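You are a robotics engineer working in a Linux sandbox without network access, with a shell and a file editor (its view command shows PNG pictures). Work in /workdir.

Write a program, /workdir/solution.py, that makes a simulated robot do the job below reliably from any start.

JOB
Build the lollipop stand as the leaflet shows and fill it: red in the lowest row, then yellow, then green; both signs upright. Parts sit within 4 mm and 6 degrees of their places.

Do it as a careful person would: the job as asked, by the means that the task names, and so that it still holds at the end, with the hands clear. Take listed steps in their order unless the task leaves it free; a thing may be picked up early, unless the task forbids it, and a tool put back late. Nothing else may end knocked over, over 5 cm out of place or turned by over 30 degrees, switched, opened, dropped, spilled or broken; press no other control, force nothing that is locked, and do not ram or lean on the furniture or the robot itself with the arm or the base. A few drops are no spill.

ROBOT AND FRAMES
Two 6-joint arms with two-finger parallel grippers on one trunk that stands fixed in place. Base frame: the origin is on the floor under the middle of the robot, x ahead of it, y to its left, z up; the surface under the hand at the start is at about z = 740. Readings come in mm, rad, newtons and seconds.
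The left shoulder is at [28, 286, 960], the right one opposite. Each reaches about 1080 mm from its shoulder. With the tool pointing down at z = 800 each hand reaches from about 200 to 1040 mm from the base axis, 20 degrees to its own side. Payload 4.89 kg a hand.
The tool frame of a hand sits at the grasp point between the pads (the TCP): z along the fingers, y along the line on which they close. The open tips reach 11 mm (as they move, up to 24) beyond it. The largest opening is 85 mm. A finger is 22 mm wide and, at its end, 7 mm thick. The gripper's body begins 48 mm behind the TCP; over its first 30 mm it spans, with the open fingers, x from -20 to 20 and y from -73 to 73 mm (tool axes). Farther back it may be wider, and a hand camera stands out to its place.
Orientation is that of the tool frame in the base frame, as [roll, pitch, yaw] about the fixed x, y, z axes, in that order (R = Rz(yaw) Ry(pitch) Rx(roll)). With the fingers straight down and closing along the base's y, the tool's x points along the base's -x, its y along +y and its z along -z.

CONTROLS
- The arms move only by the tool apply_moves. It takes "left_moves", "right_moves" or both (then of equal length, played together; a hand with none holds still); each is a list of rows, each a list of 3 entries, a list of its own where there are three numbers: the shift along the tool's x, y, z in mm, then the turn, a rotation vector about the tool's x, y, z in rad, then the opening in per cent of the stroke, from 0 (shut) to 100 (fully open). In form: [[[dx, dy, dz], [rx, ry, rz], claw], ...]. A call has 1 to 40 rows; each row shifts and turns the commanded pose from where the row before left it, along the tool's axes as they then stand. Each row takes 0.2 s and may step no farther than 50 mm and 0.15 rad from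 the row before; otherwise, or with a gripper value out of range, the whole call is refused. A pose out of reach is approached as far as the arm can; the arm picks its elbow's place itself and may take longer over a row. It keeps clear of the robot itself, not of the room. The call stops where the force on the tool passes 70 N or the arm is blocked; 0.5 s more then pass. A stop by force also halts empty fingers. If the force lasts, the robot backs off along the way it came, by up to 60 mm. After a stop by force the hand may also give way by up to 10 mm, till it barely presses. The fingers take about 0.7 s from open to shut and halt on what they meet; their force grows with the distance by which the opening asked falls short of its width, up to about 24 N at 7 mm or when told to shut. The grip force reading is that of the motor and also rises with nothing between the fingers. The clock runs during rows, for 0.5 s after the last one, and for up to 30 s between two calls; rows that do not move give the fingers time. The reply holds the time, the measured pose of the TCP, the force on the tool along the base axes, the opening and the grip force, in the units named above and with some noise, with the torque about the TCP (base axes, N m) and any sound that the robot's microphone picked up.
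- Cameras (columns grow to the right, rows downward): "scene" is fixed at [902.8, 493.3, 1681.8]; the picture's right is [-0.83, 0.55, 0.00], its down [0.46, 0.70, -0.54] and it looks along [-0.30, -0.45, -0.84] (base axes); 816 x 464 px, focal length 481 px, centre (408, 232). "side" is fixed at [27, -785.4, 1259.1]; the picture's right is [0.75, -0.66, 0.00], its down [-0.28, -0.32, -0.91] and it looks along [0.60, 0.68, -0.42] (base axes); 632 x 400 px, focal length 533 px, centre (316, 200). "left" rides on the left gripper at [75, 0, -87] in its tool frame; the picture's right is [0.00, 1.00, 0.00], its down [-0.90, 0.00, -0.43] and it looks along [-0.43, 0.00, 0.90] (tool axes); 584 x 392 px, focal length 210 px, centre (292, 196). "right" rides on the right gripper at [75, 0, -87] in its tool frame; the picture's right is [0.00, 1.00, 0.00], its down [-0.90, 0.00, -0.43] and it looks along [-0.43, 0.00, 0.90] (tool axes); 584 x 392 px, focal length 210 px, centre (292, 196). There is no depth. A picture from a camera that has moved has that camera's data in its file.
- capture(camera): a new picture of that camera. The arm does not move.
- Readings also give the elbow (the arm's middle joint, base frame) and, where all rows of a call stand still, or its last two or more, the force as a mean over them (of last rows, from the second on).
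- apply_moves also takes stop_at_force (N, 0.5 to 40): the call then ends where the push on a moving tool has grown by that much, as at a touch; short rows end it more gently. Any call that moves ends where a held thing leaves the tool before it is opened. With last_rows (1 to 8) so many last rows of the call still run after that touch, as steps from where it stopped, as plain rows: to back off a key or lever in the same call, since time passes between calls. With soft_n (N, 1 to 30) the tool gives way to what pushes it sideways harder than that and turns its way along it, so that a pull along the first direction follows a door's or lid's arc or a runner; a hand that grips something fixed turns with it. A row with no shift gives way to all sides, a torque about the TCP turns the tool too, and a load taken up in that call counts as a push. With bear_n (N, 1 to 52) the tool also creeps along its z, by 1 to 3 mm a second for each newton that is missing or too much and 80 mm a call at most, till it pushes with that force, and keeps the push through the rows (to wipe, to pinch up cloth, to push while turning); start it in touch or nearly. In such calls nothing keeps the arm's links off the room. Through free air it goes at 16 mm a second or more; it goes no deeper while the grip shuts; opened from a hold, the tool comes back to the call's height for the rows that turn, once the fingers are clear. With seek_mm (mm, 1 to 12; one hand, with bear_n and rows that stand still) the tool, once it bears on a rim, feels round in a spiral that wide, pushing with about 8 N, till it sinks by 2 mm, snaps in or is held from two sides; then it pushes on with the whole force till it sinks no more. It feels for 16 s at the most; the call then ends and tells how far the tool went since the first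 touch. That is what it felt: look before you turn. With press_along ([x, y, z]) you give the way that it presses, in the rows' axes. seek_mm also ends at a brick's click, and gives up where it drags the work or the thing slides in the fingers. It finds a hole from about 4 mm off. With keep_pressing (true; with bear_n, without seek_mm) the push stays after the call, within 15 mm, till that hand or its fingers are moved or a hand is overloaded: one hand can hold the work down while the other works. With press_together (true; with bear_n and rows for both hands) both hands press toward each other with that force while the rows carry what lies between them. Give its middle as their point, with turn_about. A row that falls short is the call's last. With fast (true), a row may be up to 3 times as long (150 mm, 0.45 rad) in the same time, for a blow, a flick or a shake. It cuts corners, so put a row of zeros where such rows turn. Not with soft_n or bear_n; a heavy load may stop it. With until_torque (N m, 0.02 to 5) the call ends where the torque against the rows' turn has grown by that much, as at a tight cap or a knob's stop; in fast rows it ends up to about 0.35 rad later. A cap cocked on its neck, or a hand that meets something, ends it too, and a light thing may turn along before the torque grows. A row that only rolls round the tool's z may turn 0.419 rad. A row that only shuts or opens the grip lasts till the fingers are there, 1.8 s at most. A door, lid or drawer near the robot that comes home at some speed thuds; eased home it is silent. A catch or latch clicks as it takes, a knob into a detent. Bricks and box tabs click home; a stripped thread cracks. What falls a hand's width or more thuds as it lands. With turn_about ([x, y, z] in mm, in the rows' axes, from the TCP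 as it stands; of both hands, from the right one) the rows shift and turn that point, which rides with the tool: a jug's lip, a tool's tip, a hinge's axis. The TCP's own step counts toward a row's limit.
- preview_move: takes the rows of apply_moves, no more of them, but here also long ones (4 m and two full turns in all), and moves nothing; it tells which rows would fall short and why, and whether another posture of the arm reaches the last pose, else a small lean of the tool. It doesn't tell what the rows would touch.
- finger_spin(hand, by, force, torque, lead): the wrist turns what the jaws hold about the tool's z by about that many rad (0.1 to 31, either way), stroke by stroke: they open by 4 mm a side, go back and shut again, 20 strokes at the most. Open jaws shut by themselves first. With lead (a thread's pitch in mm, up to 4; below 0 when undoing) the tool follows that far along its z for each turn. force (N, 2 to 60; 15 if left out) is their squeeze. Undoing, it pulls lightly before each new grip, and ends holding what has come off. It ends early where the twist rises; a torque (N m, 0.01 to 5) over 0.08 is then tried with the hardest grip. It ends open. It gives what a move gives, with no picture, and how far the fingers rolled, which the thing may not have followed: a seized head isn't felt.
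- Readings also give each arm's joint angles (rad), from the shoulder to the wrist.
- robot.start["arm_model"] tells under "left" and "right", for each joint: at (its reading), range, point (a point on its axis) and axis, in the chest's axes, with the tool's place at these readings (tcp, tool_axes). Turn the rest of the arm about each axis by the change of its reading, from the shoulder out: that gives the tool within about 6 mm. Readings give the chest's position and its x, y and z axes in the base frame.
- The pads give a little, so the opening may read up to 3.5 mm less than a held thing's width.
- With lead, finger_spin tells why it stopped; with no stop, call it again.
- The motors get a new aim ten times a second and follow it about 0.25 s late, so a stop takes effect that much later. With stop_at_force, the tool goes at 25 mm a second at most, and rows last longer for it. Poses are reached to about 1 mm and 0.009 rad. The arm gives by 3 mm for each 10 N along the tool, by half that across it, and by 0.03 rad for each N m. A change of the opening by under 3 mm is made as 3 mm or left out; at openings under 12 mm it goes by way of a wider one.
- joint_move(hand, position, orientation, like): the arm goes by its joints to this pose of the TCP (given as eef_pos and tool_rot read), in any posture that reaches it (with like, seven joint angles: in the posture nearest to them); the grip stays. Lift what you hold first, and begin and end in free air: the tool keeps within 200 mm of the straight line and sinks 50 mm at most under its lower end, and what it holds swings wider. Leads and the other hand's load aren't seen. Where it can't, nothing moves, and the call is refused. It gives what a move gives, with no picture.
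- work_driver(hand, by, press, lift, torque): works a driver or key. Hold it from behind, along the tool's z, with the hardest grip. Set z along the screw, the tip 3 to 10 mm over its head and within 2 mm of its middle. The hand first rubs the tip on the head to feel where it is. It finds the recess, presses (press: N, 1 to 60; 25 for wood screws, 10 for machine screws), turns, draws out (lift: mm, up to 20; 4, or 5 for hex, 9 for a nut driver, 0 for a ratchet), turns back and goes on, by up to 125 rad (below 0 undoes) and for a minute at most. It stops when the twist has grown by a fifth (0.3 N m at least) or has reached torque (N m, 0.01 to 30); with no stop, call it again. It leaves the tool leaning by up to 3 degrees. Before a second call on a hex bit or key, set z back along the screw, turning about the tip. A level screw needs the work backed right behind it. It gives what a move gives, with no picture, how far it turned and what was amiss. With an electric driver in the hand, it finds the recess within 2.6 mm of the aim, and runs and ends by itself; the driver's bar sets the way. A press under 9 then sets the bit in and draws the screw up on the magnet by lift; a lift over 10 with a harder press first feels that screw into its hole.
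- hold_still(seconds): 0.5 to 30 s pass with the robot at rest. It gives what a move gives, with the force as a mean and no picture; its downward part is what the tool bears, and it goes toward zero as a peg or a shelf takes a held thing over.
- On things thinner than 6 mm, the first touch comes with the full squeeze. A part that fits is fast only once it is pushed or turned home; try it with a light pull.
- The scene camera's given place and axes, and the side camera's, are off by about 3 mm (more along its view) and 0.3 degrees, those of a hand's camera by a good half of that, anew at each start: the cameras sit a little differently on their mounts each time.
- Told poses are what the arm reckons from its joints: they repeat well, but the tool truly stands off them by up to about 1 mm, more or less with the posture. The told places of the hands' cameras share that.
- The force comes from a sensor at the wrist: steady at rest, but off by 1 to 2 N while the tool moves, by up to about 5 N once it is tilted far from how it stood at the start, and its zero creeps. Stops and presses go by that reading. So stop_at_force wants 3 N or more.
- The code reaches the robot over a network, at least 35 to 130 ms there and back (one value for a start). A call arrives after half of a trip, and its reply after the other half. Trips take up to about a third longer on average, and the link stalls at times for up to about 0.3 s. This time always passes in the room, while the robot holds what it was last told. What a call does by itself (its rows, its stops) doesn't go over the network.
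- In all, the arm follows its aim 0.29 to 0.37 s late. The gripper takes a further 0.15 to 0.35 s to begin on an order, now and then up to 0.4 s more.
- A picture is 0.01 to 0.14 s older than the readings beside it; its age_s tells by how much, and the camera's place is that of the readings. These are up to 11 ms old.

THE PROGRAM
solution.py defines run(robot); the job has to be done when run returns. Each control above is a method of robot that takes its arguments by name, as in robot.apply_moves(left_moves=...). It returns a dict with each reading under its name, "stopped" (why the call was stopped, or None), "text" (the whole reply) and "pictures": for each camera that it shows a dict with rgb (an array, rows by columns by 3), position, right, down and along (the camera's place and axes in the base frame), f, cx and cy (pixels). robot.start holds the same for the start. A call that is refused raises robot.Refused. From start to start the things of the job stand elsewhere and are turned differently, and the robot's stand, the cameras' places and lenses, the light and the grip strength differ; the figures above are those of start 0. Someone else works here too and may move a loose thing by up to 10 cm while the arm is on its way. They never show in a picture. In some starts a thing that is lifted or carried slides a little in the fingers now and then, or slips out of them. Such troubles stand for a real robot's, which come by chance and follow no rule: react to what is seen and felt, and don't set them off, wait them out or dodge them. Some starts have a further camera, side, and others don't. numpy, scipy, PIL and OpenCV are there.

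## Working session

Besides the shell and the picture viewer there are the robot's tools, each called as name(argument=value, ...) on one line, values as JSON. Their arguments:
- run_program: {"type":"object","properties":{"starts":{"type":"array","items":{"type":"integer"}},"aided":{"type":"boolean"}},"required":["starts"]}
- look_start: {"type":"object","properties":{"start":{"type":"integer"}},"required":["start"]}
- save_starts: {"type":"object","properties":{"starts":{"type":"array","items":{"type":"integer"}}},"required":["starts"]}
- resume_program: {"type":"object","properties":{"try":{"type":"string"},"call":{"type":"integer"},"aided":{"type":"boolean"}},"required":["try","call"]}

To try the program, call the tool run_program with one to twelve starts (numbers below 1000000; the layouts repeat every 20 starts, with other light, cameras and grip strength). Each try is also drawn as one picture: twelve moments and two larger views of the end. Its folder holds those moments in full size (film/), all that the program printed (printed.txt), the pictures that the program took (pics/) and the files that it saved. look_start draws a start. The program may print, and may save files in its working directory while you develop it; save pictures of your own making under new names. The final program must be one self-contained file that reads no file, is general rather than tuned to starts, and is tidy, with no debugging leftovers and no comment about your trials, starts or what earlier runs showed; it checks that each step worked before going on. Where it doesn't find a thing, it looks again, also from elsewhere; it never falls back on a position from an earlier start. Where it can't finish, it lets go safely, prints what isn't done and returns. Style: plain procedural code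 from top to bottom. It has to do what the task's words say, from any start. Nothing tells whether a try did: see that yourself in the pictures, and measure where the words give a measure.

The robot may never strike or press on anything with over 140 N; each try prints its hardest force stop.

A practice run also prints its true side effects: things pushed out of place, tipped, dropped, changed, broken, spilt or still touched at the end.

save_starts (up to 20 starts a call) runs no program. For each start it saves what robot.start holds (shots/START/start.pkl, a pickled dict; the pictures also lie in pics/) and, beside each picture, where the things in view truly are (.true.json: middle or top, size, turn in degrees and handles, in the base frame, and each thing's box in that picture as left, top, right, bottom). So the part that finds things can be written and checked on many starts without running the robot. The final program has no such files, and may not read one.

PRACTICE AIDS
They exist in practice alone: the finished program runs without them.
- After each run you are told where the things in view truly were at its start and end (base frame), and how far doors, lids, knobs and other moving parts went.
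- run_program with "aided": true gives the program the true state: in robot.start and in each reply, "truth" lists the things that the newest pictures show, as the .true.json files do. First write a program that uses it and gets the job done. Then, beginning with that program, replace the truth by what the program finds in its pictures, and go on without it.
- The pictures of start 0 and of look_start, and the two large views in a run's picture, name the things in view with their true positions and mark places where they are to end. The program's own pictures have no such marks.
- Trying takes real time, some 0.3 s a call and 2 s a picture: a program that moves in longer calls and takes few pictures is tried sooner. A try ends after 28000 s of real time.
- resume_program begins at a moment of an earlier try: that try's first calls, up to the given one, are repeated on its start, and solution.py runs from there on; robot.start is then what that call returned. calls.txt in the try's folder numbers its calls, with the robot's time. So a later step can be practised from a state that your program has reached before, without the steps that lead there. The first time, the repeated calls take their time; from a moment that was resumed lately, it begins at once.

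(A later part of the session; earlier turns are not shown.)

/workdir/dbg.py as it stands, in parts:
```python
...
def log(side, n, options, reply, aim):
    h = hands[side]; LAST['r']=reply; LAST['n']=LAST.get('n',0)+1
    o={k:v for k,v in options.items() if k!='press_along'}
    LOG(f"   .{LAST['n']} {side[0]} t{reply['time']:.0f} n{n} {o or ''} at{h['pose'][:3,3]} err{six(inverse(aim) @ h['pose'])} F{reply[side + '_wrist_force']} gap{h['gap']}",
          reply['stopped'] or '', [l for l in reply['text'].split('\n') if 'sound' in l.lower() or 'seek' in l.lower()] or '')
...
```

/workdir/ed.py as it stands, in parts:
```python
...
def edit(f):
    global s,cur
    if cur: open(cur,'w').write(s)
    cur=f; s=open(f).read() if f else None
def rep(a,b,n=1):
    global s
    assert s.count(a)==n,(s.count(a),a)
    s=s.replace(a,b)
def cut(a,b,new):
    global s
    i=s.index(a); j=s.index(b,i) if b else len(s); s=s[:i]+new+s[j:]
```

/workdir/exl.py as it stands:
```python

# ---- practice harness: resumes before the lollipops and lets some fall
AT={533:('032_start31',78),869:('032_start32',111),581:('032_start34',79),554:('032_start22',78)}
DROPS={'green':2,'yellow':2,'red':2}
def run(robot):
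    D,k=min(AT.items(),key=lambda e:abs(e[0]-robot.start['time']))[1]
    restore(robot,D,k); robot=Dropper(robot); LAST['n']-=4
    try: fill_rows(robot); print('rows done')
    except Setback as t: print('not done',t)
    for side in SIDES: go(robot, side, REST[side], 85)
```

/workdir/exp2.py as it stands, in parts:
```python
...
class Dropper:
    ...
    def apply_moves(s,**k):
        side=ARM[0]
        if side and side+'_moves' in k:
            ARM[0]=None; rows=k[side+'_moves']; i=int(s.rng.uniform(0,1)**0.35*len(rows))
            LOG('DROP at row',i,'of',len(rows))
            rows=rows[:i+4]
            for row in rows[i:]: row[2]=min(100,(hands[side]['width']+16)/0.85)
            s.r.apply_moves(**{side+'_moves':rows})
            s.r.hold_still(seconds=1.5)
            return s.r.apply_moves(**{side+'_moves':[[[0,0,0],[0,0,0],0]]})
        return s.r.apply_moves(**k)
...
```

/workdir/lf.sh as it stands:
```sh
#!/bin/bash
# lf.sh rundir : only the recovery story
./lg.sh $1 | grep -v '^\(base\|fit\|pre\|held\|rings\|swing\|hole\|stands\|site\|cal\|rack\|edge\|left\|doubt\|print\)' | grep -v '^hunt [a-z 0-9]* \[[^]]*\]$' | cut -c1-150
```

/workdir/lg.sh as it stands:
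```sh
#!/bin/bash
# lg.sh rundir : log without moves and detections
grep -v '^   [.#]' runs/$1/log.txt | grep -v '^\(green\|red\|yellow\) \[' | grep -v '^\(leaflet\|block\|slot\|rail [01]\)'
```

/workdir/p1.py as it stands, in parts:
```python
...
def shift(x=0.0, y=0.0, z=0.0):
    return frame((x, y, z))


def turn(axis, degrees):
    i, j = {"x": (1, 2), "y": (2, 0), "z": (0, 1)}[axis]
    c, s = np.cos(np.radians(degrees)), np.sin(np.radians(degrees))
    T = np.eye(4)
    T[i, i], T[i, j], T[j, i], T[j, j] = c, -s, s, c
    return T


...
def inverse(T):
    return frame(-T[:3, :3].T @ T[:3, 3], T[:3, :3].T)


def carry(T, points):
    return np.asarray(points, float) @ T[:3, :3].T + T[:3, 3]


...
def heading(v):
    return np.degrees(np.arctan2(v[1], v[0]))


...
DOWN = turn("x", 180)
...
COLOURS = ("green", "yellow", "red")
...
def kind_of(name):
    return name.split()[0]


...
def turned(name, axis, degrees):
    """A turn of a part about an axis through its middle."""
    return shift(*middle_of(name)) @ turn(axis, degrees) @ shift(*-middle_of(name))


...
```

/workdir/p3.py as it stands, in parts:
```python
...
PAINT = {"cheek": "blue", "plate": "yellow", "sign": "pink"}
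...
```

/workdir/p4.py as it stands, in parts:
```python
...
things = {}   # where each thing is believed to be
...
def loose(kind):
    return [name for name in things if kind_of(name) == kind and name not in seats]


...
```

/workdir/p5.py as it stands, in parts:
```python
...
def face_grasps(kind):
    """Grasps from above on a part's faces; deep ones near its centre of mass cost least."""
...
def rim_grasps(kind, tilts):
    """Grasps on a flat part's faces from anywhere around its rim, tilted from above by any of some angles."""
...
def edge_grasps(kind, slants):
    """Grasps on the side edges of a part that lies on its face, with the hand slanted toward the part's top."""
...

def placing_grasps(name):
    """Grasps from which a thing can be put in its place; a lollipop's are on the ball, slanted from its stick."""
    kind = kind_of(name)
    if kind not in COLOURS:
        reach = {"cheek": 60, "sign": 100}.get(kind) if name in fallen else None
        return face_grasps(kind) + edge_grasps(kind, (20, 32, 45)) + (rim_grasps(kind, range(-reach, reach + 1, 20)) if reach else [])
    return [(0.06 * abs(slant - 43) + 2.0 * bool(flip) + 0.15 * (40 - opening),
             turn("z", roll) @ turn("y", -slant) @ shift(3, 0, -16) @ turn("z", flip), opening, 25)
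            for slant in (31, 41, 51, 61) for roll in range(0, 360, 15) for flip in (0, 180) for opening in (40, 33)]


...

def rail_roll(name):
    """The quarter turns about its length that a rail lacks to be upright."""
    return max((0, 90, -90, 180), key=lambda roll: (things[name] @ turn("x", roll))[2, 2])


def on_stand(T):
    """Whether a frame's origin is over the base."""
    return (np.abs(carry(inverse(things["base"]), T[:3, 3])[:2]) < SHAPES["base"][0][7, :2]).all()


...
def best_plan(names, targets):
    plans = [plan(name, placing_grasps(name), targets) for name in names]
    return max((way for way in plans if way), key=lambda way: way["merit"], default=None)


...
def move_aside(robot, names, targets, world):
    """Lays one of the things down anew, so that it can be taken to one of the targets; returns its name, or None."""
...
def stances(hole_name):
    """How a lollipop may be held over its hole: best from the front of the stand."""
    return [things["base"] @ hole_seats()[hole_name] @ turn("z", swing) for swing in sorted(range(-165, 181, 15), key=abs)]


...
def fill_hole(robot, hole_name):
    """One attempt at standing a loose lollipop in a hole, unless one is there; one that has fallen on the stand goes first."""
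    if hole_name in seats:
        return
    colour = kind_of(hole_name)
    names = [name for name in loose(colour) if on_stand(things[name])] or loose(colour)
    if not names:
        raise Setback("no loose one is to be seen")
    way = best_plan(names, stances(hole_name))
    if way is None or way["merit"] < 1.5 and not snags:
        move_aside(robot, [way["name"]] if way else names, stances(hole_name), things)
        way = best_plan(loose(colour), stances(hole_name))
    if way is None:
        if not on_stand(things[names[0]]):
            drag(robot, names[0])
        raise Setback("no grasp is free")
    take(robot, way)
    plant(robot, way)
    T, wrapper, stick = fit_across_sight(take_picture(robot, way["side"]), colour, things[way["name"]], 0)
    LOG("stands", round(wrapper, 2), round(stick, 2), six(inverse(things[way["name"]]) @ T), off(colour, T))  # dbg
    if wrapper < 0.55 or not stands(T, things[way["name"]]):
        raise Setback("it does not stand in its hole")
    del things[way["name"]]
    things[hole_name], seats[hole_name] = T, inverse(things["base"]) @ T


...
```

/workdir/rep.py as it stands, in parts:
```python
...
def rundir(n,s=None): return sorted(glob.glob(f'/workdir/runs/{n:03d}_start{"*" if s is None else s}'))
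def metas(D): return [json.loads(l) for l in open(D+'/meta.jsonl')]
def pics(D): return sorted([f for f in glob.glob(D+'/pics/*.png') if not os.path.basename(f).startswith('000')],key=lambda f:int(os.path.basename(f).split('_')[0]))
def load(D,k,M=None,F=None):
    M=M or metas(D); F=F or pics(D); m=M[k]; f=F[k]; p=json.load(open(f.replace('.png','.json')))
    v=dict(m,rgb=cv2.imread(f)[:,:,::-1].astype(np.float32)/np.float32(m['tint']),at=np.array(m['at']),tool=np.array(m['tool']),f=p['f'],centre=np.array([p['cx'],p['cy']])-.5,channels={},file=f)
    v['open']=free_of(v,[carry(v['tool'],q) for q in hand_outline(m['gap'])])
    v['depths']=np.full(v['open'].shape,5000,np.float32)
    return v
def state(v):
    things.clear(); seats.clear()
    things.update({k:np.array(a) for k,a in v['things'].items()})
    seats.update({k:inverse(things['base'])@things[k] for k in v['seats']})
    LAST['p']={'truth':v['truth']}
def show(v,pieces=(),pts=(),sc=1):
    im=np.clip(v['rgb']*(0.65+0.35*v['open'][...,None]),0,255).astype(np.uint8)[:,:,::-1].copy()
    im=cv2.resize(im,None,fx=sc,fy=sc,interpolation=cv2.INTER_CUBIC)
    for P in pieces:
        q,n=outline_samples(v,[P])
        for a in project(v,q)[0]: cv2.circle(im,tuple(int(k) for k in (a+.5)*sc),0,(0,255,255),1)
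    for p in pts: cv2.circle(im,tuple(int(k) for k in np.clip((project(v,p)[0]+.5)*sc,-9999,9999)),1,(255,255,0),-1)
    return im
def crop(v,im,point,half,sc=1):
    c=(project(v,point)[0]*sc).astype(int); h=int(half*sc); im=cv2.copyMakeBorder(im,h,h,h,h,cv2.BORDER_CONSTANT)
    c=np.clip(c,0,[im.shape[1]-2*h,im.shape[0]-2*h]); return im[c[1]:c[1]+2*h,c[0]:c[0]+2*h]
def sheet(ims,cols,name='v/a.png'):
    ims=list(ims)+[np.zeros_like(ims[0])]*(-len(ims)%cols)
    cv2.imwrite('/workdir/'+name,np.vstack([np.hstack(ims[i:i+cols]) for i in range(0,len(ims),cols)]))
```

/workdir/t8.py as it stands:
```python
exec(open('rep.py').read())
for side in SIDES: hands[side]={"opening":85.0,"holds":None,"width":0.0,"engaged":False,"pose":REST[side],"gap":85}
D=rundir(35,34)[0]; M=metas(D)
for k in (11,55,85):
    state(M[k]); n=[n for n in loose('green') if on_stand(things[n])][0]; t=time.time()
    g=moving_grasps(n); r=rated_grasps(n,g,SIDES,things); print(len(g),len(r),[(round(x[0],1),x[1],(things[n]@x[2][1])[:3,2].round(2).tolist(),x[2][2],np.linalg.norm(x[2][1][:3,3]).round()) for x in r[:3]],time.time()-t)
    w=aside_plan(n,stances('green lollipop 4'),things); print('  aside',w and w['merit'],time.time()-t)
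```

```bash
cd /workdir; python - <<'EOF'
exec(open('ed.py').read())
edit('p5.py')
cut('''def placing_grasps(name):''','''def rail_roll''','''def ball_grasps(name):
    """Grasps on a lollipop's ball from all around above it; more finely graded where it has fallen on the stand."""
    T = things[name]
    upright = inverse(T) @ shift(*T[:3, 3]) @ turn("z", heading(things["base"][:3, 0]))
    leans = itertools.product((12, 24, 36, 48), range(0, 360, 30)) if on_stand(T) else itertools.product((18, 36), range(0, 360, 45))
    return [(0.02 * lean + 0.4 * (depth - 16) + 0.15 * (40 - opening),
             upright @ turn("z", toward) @ turn("y", lean) @ turn("z", roll - toward) @ DOWN @ shift(z=-depth), opening, 25)
            for lean, toward in [(0, 0), *leans] for roll in range(0, 360, 15) for depth in (16, 20, 22.5) for opening in (40, 31)]


def placing_grasps(name):
    """Grasps from which a thing can be put in its place; a lollipop's are on the ball, slanted from its stick."""
    kind = kind_of(name)
    if kind not in COLOURS:
        reach = {"cheek": 60, "sign": 100}.get(kind) if name in fallen else None
        return face_grasps(kind) + edge_grasps(kind, (20, 32, 45)) + (rim_grasps(kind, range(-reach, reach + 1, 20)) if reach else [])
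    grasps = [(0.06 * abs(slant - 43) + 2.0 * bool(flip) + 0.15 * (40 - opening),
               turn("z", roll) @ turn("y", -slant) @ shift(3, 0, -16) @ turn("z", flip), opening, 25)
              for slant in (31, 41, 51, 61) for roll in range(0, 360, 15) for flip in (0, 180) for opening in (40, 33)]
    if on_stand(things[name]):
        grasps += [(cost + 4, G, *sizes) for cost, G, *sizes in ball_grasps(name) if G[2, 2] > 0.5]
    return grasps


def moving_grasps(name):
    """All grasps by which a thing can be taken as it lies."""
    kind = kind_of(name)
    if kind in PAINT:
        return edge_grasps(kind, (0, 20, -20, 40, -40)) + rim_grasps(kind, range(-180, 180, 20))
    if kind == "rail":
        return [(0.03 * abs(x) + 0.04 * abs(tilt) + 0.15 * (40 - opening), turned(name, "x", rail_roll(name)) @ shift(x, 0, 17)
                 @ turn("z", flip) @ turn("y", tilt) @ DOWN @ shift(z=-24), opening, 24.5)
                for x in range(-75, 76, 15) for tilt in (0, 20, -20) for flip in (0, 180) for opening in (40, 32)]
    on_stick = [(1.5 + 0.05 * (along - 38) + 0.15 * (20 - opening),
                 shift(z=along) @ turn("z", roll) @ turn("y", -slant) @ shift(z=-21) @ turn("z", flip), opening, 4)
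                for along in (38, 50, 60) for slant in (81, 100) for roll in range(-30, 31, 15) for flip in (0, 180) for opening in (20, 13)]
    return ball_grasps(name) + on_stick


''')
rep('''        move_aside(robot, [way["name"]] if way else names, stances(hole_name), things)
        way = best_plan(loose(colour), stances(hole_name))
''','''        if move_aside(robot, [way["name"]] if way else names, stances(hole_name), things) or way is None:
            way = best_plan(loose(colour), stances(hole_name))
''')
edit(None)
EOF
cat >> t8.py <<'EOF'
    w=best_plan([n],stances('green lollipop 1')); print('  direct',w and w['merit'],time.time()-t)
EOF
python t8.py | cut -c1-100; sed -i 's/s.rng.uniform(0,1)\*\*0.35/s.rng.uniform(0,1)**0.12/' exp2.py;  ./build.sh p1.py p2.py p3.py dbg.py p4.py p5.py exp2.py res.py exl.py
```

```text
7176 16 [(np.float64(-2.1), 'left', [0.0, -0.21, -0.98], 40, np.float64(22.0)), (np.float64(-2.1), '
  aside -2.742028600272926 17.82464838027954
  direct -6.070600028844355 20.511362075805664
7176 16 [(np.float64(-2.2), 'left', [0.0, -0.21, -0.98], 40, np.float64(23.0)), (np.float64(-2.2), '
  aside -2.9055464386851333 11.67606234550476
  direct -6.234117867256562 14.432125568389893
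7176 52 [(np.float64(-1.4), 'left', [0.0, -0.21, -0.98], 40, np.float64(20.0)), (np.float64(-1.4), '
  aside None 38.30009412765503
  direct -5.586478258555152 40.94407677650452
```

resume_program(try="032_start34", call=261, aided=true)

```text
start 34: the program ran to its end; ended at 1844 s after 590 calls; force stops 0; side effects: none; picture: runs/038_start34/film.png
truly, at the start (base frame, mm): stand base middle [600.0, -15.0, 749.0], turned -90.0 degrees; stepped cheek middle [746.0, 366.0, 826.0], turned -78.0 degrees; stepped cheek middle [701.0, 356.0, 826.0], turned -78.0 degrees; price plate middle [728.0, 234.0, 767.0], turned -78.0 degrees; pink sign middle [798.0, 336.0, 793.0], turned -78.0 degrees; white rail middle [345.0, 135.0, 752.0], turned -102.0 degrees; strawberry lollipop middle [664.0, -161.0, 748.0], turned -66.0 degrees; strawberry lollipop middle [436.0, -70.0, 748.0], turned -99.0 degrees; strawberry lollipop middle [423.0, -330.0, 748.0], turned -23.0 degrees; strawberry lollipop middle [720.0, -455.0, 748.0], turned 180.0 degrees; white rail middle [535.0, 268.0, 752.0], turned -70.0 degrees; lemon lollipop middle [761.0, -110.0, 748.0], turned 58.0 degrees; lemon lollipop middle [758.0, -157.0, 748.0], turned 61.0 degrees; lemon lollipop middle [590.0, -168.0, 748.0], turned -70.0 degrees; lemon lollipop middle [762.0, -311.0, 748.0], turned -145.0 degrees; white rail middle [625.0, 292.0, 752.0], turned -86.0 degrees
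truly, at the end (base frame, mm): stand base middle [600.0, -15.0, 749.0], turned -90.0 degrees; stepped cheek middle [610.0, 85.0, 826.0], turned 0.0 degrees; stepped cheek middle [609.0, -115.0, 826.0], turned 0.0 degrees; price plate middle [519.0, -15.0, 767.0], turned -90.0 degrees; pink sign middle [797.0, 336.0, 793.0], turned -78.0 degrees; white rail middle [642.0, -16.0, 831.0], turned -90.0 degrees; strawberry lollipop middle [555.0, -39.0, 821.0], turned 106.0 degrees; strawberry lollipop middle [555.0, -86.0, 821.0], turned 76.0 degrees; strawberry lollipop middle [555.0, 9.0, 821.0], turned 165.0 degrees; strawberry lollipop middle [555.0, 54.0, 821.0], turned -104.0 degrees; white rail middle [600.0, -15.0, 807.0], turned -90.0 degrees; lemon lollipop middle [598.0, 53.0, 845.0], turned 77.0 degrees; lemon lollipop middle [598.0, 8.0, 845.0], turned 75.0 degrees; lemon lollipop middle [598.0, -82.0, 845.0], turned 75.0 degrees; lemon lollipop middle [598.0, -40.0, 845.0], turned 76.0 degrees; white rail middle [557.0, -16.0, 783.0], turned -90.0 degrees
green lollipop 3: it slipped out of the fingers
green lollipop 3: it slipped out of the fingers
yellow lollipop 2: it slipped out of the fingers
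yellow lollipop 2: it slipped out of the fingers
red lollipop 3: it slipped out of the fingers
red lollipop 3: it slipped out of the fingers
rows done
```

resume_program(try="032_start31", call=259, aided=true)

```text
start 31: the program ran to its end; ended at 3891 s after 1482 calls; force stops 0; side effects: none; picture: runs/039_start31/film.png
truly, at the start (base frame, mm): stand base middle [659.0, 58.0, 749.0], turned -92.0 degrees; stepped cheek middle [771.0, 406.0, 826.0], turned -92.0 degrees; stepped cheek middle [725.0, 407.0, 826.0], turned -92.0 degrees; price plate middle [721.0, 282.0, 767.0], turned -92.0 degrees; pink sign middle [814.0, 364.0, 793.0], turned -92.0 degrees; white rail middle [562.0, 319.0, 752.0], turned -89.0 degrees; strawberry lollipop middle [570.0, -298.0, 748.0], turned -26.0 degrees; strawberry lollipop middle [469.0, -105.0, 748.0], turned -146.0 degrees; strawberry lollipop middle [839.0, 37.0, 748.0], turned -159.0 degrees; strawberry lollipop middle [504.0, -370.0, 748.0], turned -159.0 degrees; white rail middle [630.0, 358.0, 752.0], turned -89.0 degrees; lemon lollipop middle [814.0, -253.0, 748.0], turned -161.0 degrees; lemon lollipop middle [810.0, -174.0, 748.0], turned -102.0 degrees; lemon lollipop middle [858.0, -403.0, 748.0], turned 179.0 degrees; lemon lollipop middle [426.0, -222.0, 748.0], turned -35.0 degrees; white rail middle [430.0, 165.0, 752.0], turned 77.0 degrees
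truly, at the end (base frame, mm): stand base middle [659.0, 58.0, 749.0], turned -92.0 degrees; stepped cheek middle [671.0, 158.0, 826.0], turned -2.0 degrees; stepped cheek middle [664.0, -42.0, 826.0], turned -2.0 degrees; price plate middle [578.0, 61.0, 767.0], turned -92.0 degrees; pink sign middle [814.0, 364.0, 793.0], turned -92.0 degrees; white rail middle [616.0, 60.0, 783.0], turned -92.0 degrees; strawberry lollipop middle [617.0, 129.0, 821.0], turned 74.0 degrees; strawberry lollipop middle [617.0, 36.0, 821.0], turned 73.0 degrees; strawberry lollipop middle [615.0, 83.0, 821.0], turned 71.0 degrees; strawberry lollipop middle [613.0, -11.0, 821.0], turned 73.0 degrees; white rail middle [704.0, 56.0, 840.0], turned -92.0 degrees; lemon lollipop middle [675.0, 83.0, 841.0], turned -126.0 degrees; lemon lollipop middle [680.0, 26.0, 847.0], turned -68.0 degrees; lemon lollipop middle [676.0, 129.0, 841.0], turned 52.0 degrees; lemon lollipop middle [676.0, -15.0, 845.0], turned 71.0 degrees; white rail middle [649.0, 59.0, 813.0], turned 88.0 degrees
green lollipop 1: it slipped out of the fingers
green lollipop 1: it slipped out of the fingers
yellow lollipop 1: it slipped out of the fingers
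yellow lollipop 1: it slipped out of the fingers
yellow lollipop 4: no grasp is free
yellow lollipop 4: no grasp is free
red lollipop 2: it slipped out of the fingers
red lollipop 3: it slipped out of the fingers
red lollipop 3: it slipped out of the fingers
green lollipop 1: no loose one is to be seen
green lollipop 1: no grasp is free
green lollipop 1: no grasp is free
green lollipop 1: no grasp is free
green lollipop 1: no grasp is free
green lollipop 1: no grasp is free
green lollipop 1: no grasp is free
green lollipop 1: no grasp is free
not done green lollipop 1
```

```bash
cd /workdir; ./lf.sh 038_start34 | grep -A3 '!!!!!' | cut -c1-110 | grep -v '^--' | head -30; echo; ./lf.sh 039_start31 | cut -c1-120 | head -90
```

```text
!!!!! green lollipop 3 it slipped out of the fingers
way left green 2 4.5 [ 14.3   0.   -7.7 -77.5  -0.  162.5] 40 [957.  199.2 752.5]
DROP at row 33 of 35
!!!!! green lollipop 3 it slipped out of the fingers
way right green 1 5.0 [ 18.1  -3.8  -7.6 -30.3 -61.3  25.4] 40 [417.9 -23.1 752.5]
way right green 1 6.9 [ 12.8   0.  -10.1   0.  -41.    0. ] 40 [ 420.  -176.4  752.5]
===== green lollipop 4
!!!!! yellow lollipop 2 it slipped out of the fingers
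way right yellow 1 6.6 [ 15.8  -1.1   2.5 -14.7 -97.9   6.5] 40 [ 726.3 -214.3  753.1]
DROP at row 13 of 17
!!!!! yellow lollipop 2 it slipped out of the fingers
way right yellow 1 6.9 [ 12.8   0.  -10.1   0.  -41.    0. ] 40 [ 390.7 -227.7  752.5]
===== yellow lollipop 3
way right yellow 2 7.0 [ 15.9  -0.   -2.1 -23.9 -80.   27.2] 40 [ 783.4 -172.   752.5]
!!!!! red lollipop 3 it slipped out of the fingers
way right red 1 7.0 [ 15.9  -0.   -1.8 -25.7 -80.6  28.7] 40 [ 410.  -359.   752.5]
DROP at row 1 of 2
!!!!! red lollipop 3 it slipped out of the fingers
way right red 1 7.0 [ 15.9  -0.   -1.7 -21.6 -82.   23.9] 40 [ 400.6 -321.6  752.5]
way right red 1 6.9 [ 12.8   0.  -10.1   0.  -41.    0. ] 40 [ 420.  -338.6  752.5]
===== red lollipop 4

===== green lollipop 1
way right green 4 6.9 [ 12.8   0.  -10.1   0.  -41.    0. ] 40 [460.   -5.8 752.5]
DROP at row 14 of 17
!!!!! green lollipop 1 it slipped out of the fingers
way right green 1 6.3 [ 14.3   0.   -7.7   0.  -51.    0. ] 40 [ 678.1 -329.4  783.7]
DROP at row 13 of 14
!!!!! green lollipop 1 it slipped out of the fingers
way right green 2 5.7 [ 15.4   0.   -5.1   0.  -61.    0. ] 40 [ 540.9 -191.8  752.5]
===== green lollipop 2
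way left green 1 4.9 [ 15.4   0.   -5.1   0.  -61.    0. ] 40 [842.  202.9 752.5]
===== green lollipop 3
way right green 3 5.5 [  20.7    0.    41.6   -0.  -100.    -0. ] 20 [ 608.2 -109.6  752.5]
way right green 3 6.5 [ 12.8   0.  -10.1   0.  -41.    0. ] 40 [500.   -5.9 752.5]
===== green lollipop 4
way left green 4 7.0 [ 15.9  -0.   -1.3 -20.4 -83.4  22.1] 40 [809.5   5.1 753.6]
way left green 4 6.9 [ 12.8   0.  -10.1   0.  -41.    0. ] 40 [500.   34.1 752.5]
===== yellow lollipop 1
way right yellow 3 6.2 [ 14.3   0.   -7.7   0.  -51.    0. ] 40 [ 806.2 -225.6  752.5]
DROP at row 18 of 24
!!!!! yellow lollipop 1 it slipped out of the fingers
way right yellow 4 3.2 [ 15.4   0.   -5.1   0.  -61.    0. ] 40 [ 689.9 -251.7  782.7]
DROP at row 25 of 27
!!!!! yellow lollipop 1 it slipped out of the fingers
way right yellow 1 7.0 [ 15.9  -0.   -1.8 -21.7 -81.6  24.2] 40 [ 410.8 -247.7  752.5]
way right yellow 1 6.9 [ 12.8   0.  -10.1   0.  -41.    0. ] 40 [ 420.  -246.   752.5]
===== yellow lollipop 2
way right yellow 2 7.0 [ 15.9  -0.   -1.9 -19.5 -81.7  21.9] 40 [ 838.1 -185.1  752.5]
way right yellow 2 6.9 [ 12.8   0.  -10.1   0.  -41.    0. ] 40 [ 740.  -406.   752.5]
===== yellow lollipop 3
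way right yellow 4 7.0 [ 15.9   0.   -1.8 -15.6 -82.6  17.6] 40 [549.5 -69.2 752.5]
way right yellow 4 6.9 [ 12.8   0.  -10.1   0.  -41.    0. ] 40 [500.   -6.  752.5]
===== yellow lollipop 4
drag yellow 3 left 0 0 4 [ 800.  -434.8  749.8   69.9  -75.2   63.6]
!!!!! yellow lollipop 4 no grasp is free
drag yellow 1 right 0 5 4 [ 775.  -434.8  749.4   70.4  -75.7   63.3]
!!!!! yellow lollipop 4 no grasp is free
way right yellow 1 -2.6 [ 17.9  13.1  -3.6 -59.3 -82.8 113.7] 40 [ 854.2 -381.3  752.5]
way right yellow 1 6.9 [ 12.8   0.  -10.1   0.  -41.    0. ] 40 [ 740.  -445.9  752.5]
===== red lollipop 1
way right red 2 6.9 [ 12.8   0.  -10.1   0.  -41.    0. ] 40 [ 492.  -344.1  752.5]
===== red lollipop 2
way right red 3 6.9 [ 12.8   0.  -10.1   0.  -41.    0. ] 40 [451.6 -81.6 752.5]
!!!!! red lollipop 2 it slipped out of the fingers
way right red 2 6.9 [ 12.8   0.  -10.1   0.  -41.    0. ] 40 [447.2 -79.  752.5]
===== red lollipop 3
way left red 3 5.9 [ 15.4   0.   -5.1   0.  -61.    0. ] 40 [830.5  65.4 752.5]
DROP at row 27 of 28
!!!!! red lollipop 3 it slipped out of the fingers
way left red 2 6.1 [ 11.1   6.4 -10.1  10.7 -40.   28.7] 40 [595.8 106.4 854.8]
DROP at row 17 of 19
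!!!!! red lollipop 3 it slipped out of the fingers
way left red 2 4.9 [  16.4   -5.2  -10.3   68.2  -40.1 -136.2] 40 [595.9  62.3 806.9]
way left red 2 6.9 [ 12.8   0.  -10.1   0.  -41.    0. ] 40 [500.   34.  752.5]
===== red lollipop 4
way right red 1 6.4 [  15.9   -0.    -1.7   97.9  -35.3 -109.2] 40 [ 558.  -326.6  752.5]
way right red 1 6.9 [ 12.8   0.  -10.1   0.  -41.    0. ] 40 [ 500.  -326.   752.5]
===== the check of the rows
===== green lollipop 1
!!!!! green lollipop 1 no loose one is to be seen
!!!!! green lollipop 1 no grasp is free
!!!!! green lollipop 1 no grasp is free
!!!!! green lollipop 1 no grasp is free
!!!!! green lollipop 1 no grasp is free
!!!!! green lollipop 1 no grasp is free
!!!!! green lollipop 1 no grasp is free
!!!!! green lollipop 1 no grasp is free
```

View /workdir/runs/039_start31/film.png

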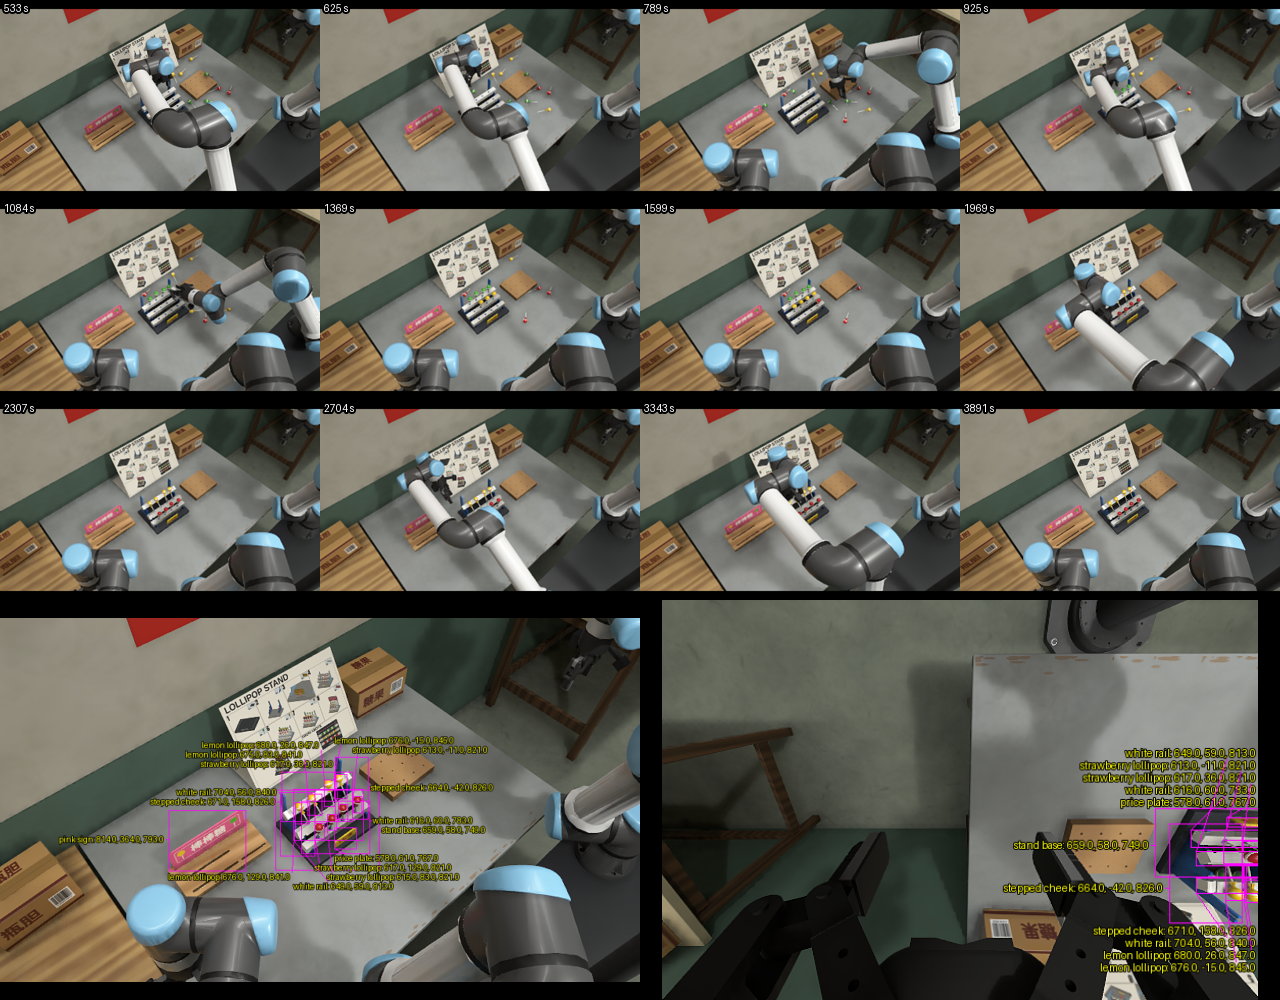

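```bash
cd /workdir; cat > t8.py <<'EOF'
exec(open('rep.py').read())
D=rundir(39,31)[0]; M=metas(D); F=pics(D)[-len(M):]
first=None
for k,m in enumerate(M):
    z=[t for t in m['truth'] if t['name']=='white rail' and t['tilt']>5]
    if z: first=k; break
print(first,[(m['n'],m['who']) for m in M[first-3:first+1]],z)
ims=[]
for k in range(first-5,first+1):
    v=load(D,k,M,F); state(v)
    print(k,v['who'],[(n,things[n][:3,3],things[n][:3,2].round(2).tolist()) for n in loose('red')])
    im=show(v,pts=[p for n in loose('red') for p in carry(things[n],[(0,0,z) for z in range(0,72,10)])],sc=1.7)
    ims.append(crop(v,im,carry(things['base'],(0,0,60)),120,1.7))
sheet(ims,3)
import re
L=open(D+'/log.txt').read().split('\n'); i=[j for j,l in enumerate(L) if f'picture {first} ' in l][0]
print('\n'.join(l[:170] for l in L[i-16:i+2]))
EOF
python t8.py
```

```text
153 [(846, 'look<check_holes'), (848, 'look<check_holes'), (851, 'last_look<take'), (863, 'last_look<take')] [{'name': 'white rail', 'centre': [704.0, 56.0, 840.0], 'yaw': -92.0, 'tilt': 155}, {'name': 'white rail', 'centre': [649.0, 59.0, 813.0], 'yaw': 88.0, 'tilt': 39}]
148 survey<find_again [('red 1', array([ 557.7, -326.5,  752.5]), [0.39, 0.91, -0.12]), ('red 2', array([595.1, 106.1, 854.8]), [0.38, -0.45, -0.81])]
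149 look<check_holes [('red 1', array([ 557.7, -326.5,  752.5]), [0.39, 0.91, -0.12]), ('red 2', array([595.1, 106.1, 854.8]), [0.38, -0.45, -0.81])]
150 look<check_holes [('red 1', array([ 557.7, -326.5,  752.5]), [0.39, 0.91, -0.12]), ('red 2', array([595.1, 106.1, 854.8]), [0.38, -0.45, -0.81])]
151 look<check_holes [('red 1', array([ 557.7, -326.5,  752.5]), [0.39, 0.91, -0.12]), ('red 2', array([595.1, 106.1, 854.8]), [0.38, -0.45, -0.81])]
152 last_look<take [('red 1', array([ 558. , -326.6,  752.5]), [0.38, 0.92, -0.11]), ('red 2', array([595.9,  62.3, 806.9]), [0.8, 0.56, -0.22])]
153 last_look<take [('red 1', array([ 558. , -326.6,  752.5]), [0.38, 0.92, -0.11]), ('red 2', array([500. ,  34. , 752.5]), [0.17, 0.97, -0.15])]
   .849 l t1828 n1  at[647.   39.9 991.7] err[-0.4  0.2  0.4  0.   0.   0.1] F[0.6, 0.0, -0.5] gap40.4  
   .850 l t1830 n8  at[559.1  63.3 889.7] err[-0.1 -0.5 -0.6 -0.2 -0.  -0.2] F[-0.6, 0.4, 0.1] gap40.4  
   #851 picture 152 last_look<take
pre 0.91 0.74 [ 0.2 -0.2  0.8 -0.8  0.  -0. ] truth[-0.3 -0.3  1.6]t78
   .852 l t1832 n1 {'stop_at_force': 8} at[568.9  64.4 866.1] err[ 1.  -0.1 -0.3  0.5  0.2  0.1] F[-0.8, 0.5, 0.1] gap40.4  
   .853 l t1834 n6 {'stop_at_force': 8} at[588.9  64.  824.9] err[-0.4  0.6  0.5 -0.1  0.1 -0.3] F[-0.7, 0.3, 0.0] gap40.4  
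   .854 l t1836 n1  at[588.8  64.  825. ] err[ 0.1 -0.  -0.1  0.   0.   0. ] F[-0.7, 0.2, 0.3] gap24.8  
   .855 l t1839 n14  at[588.5  63.5 935. ] err[ 0.3 -0.5 -0.1  0.   0.   0. ] F[-1.0, 0.6, -0.8] gap24.8  
   .856 l t1842 n7  at[494.   28.3 815.5] err[-0.2  0.5  0.8  0.  -0.5  0.3] F[0.4, 0.4, 0.1] gap24.8  
   .857 l t1842 n1  at[493.8  27.1 816.2] err[ 0.3 -0.2 -0.3 -0.1  0.  -0.1] F[0.7, 0.4, 0.0] gap24.8  
   .858 l t1847 n16 {'stop_at_force': 4} at[494.7  27.4 771.3] err[-1.4 -0.6 -1.8 -0.2  0.  -0.1] F[0.5, 0.6, 0.7] gap24.8 stopped in row 16 (left hand): the force on the
   .859 l t1848 n1  at[494.7  27.4 771.3] err[0. 0. 0. 0. 0. 0.] F[0.3, 0.4, 0.3] gap33.1  
   .860 l t1850 n6  at[472.6   3.9 833.8] err[-0.5  0.1 -0.3  0.   0.   0. ] F[0.4, 0.0, -0.2] gap33.1  
way left red 2 6.9 [ 12.8   0.  -10.1   0.  -41.    0. ] 40 [500.   34.  752.5]
   .861 l t1855 n20  at[490.9 -18.1 819.3] err[ 0.2  0.   0.9  0.  -0.2  0. ] F[1.4, 0.6, 0.4] gap33.1  
   .862 l t1856 n1  at[490.9 -18.1 819.3] err[0. 0. 0. 0. 0. 0.] F[1.4, 0.4, 0.6] gap40.0  
   #863 picture 153 last_look<take
pre 0.96 0.95 [ 0.1  2.8  0.3  3.4 -0.  -0. ] truth[-0.1 -0.2  0.7]t81
```

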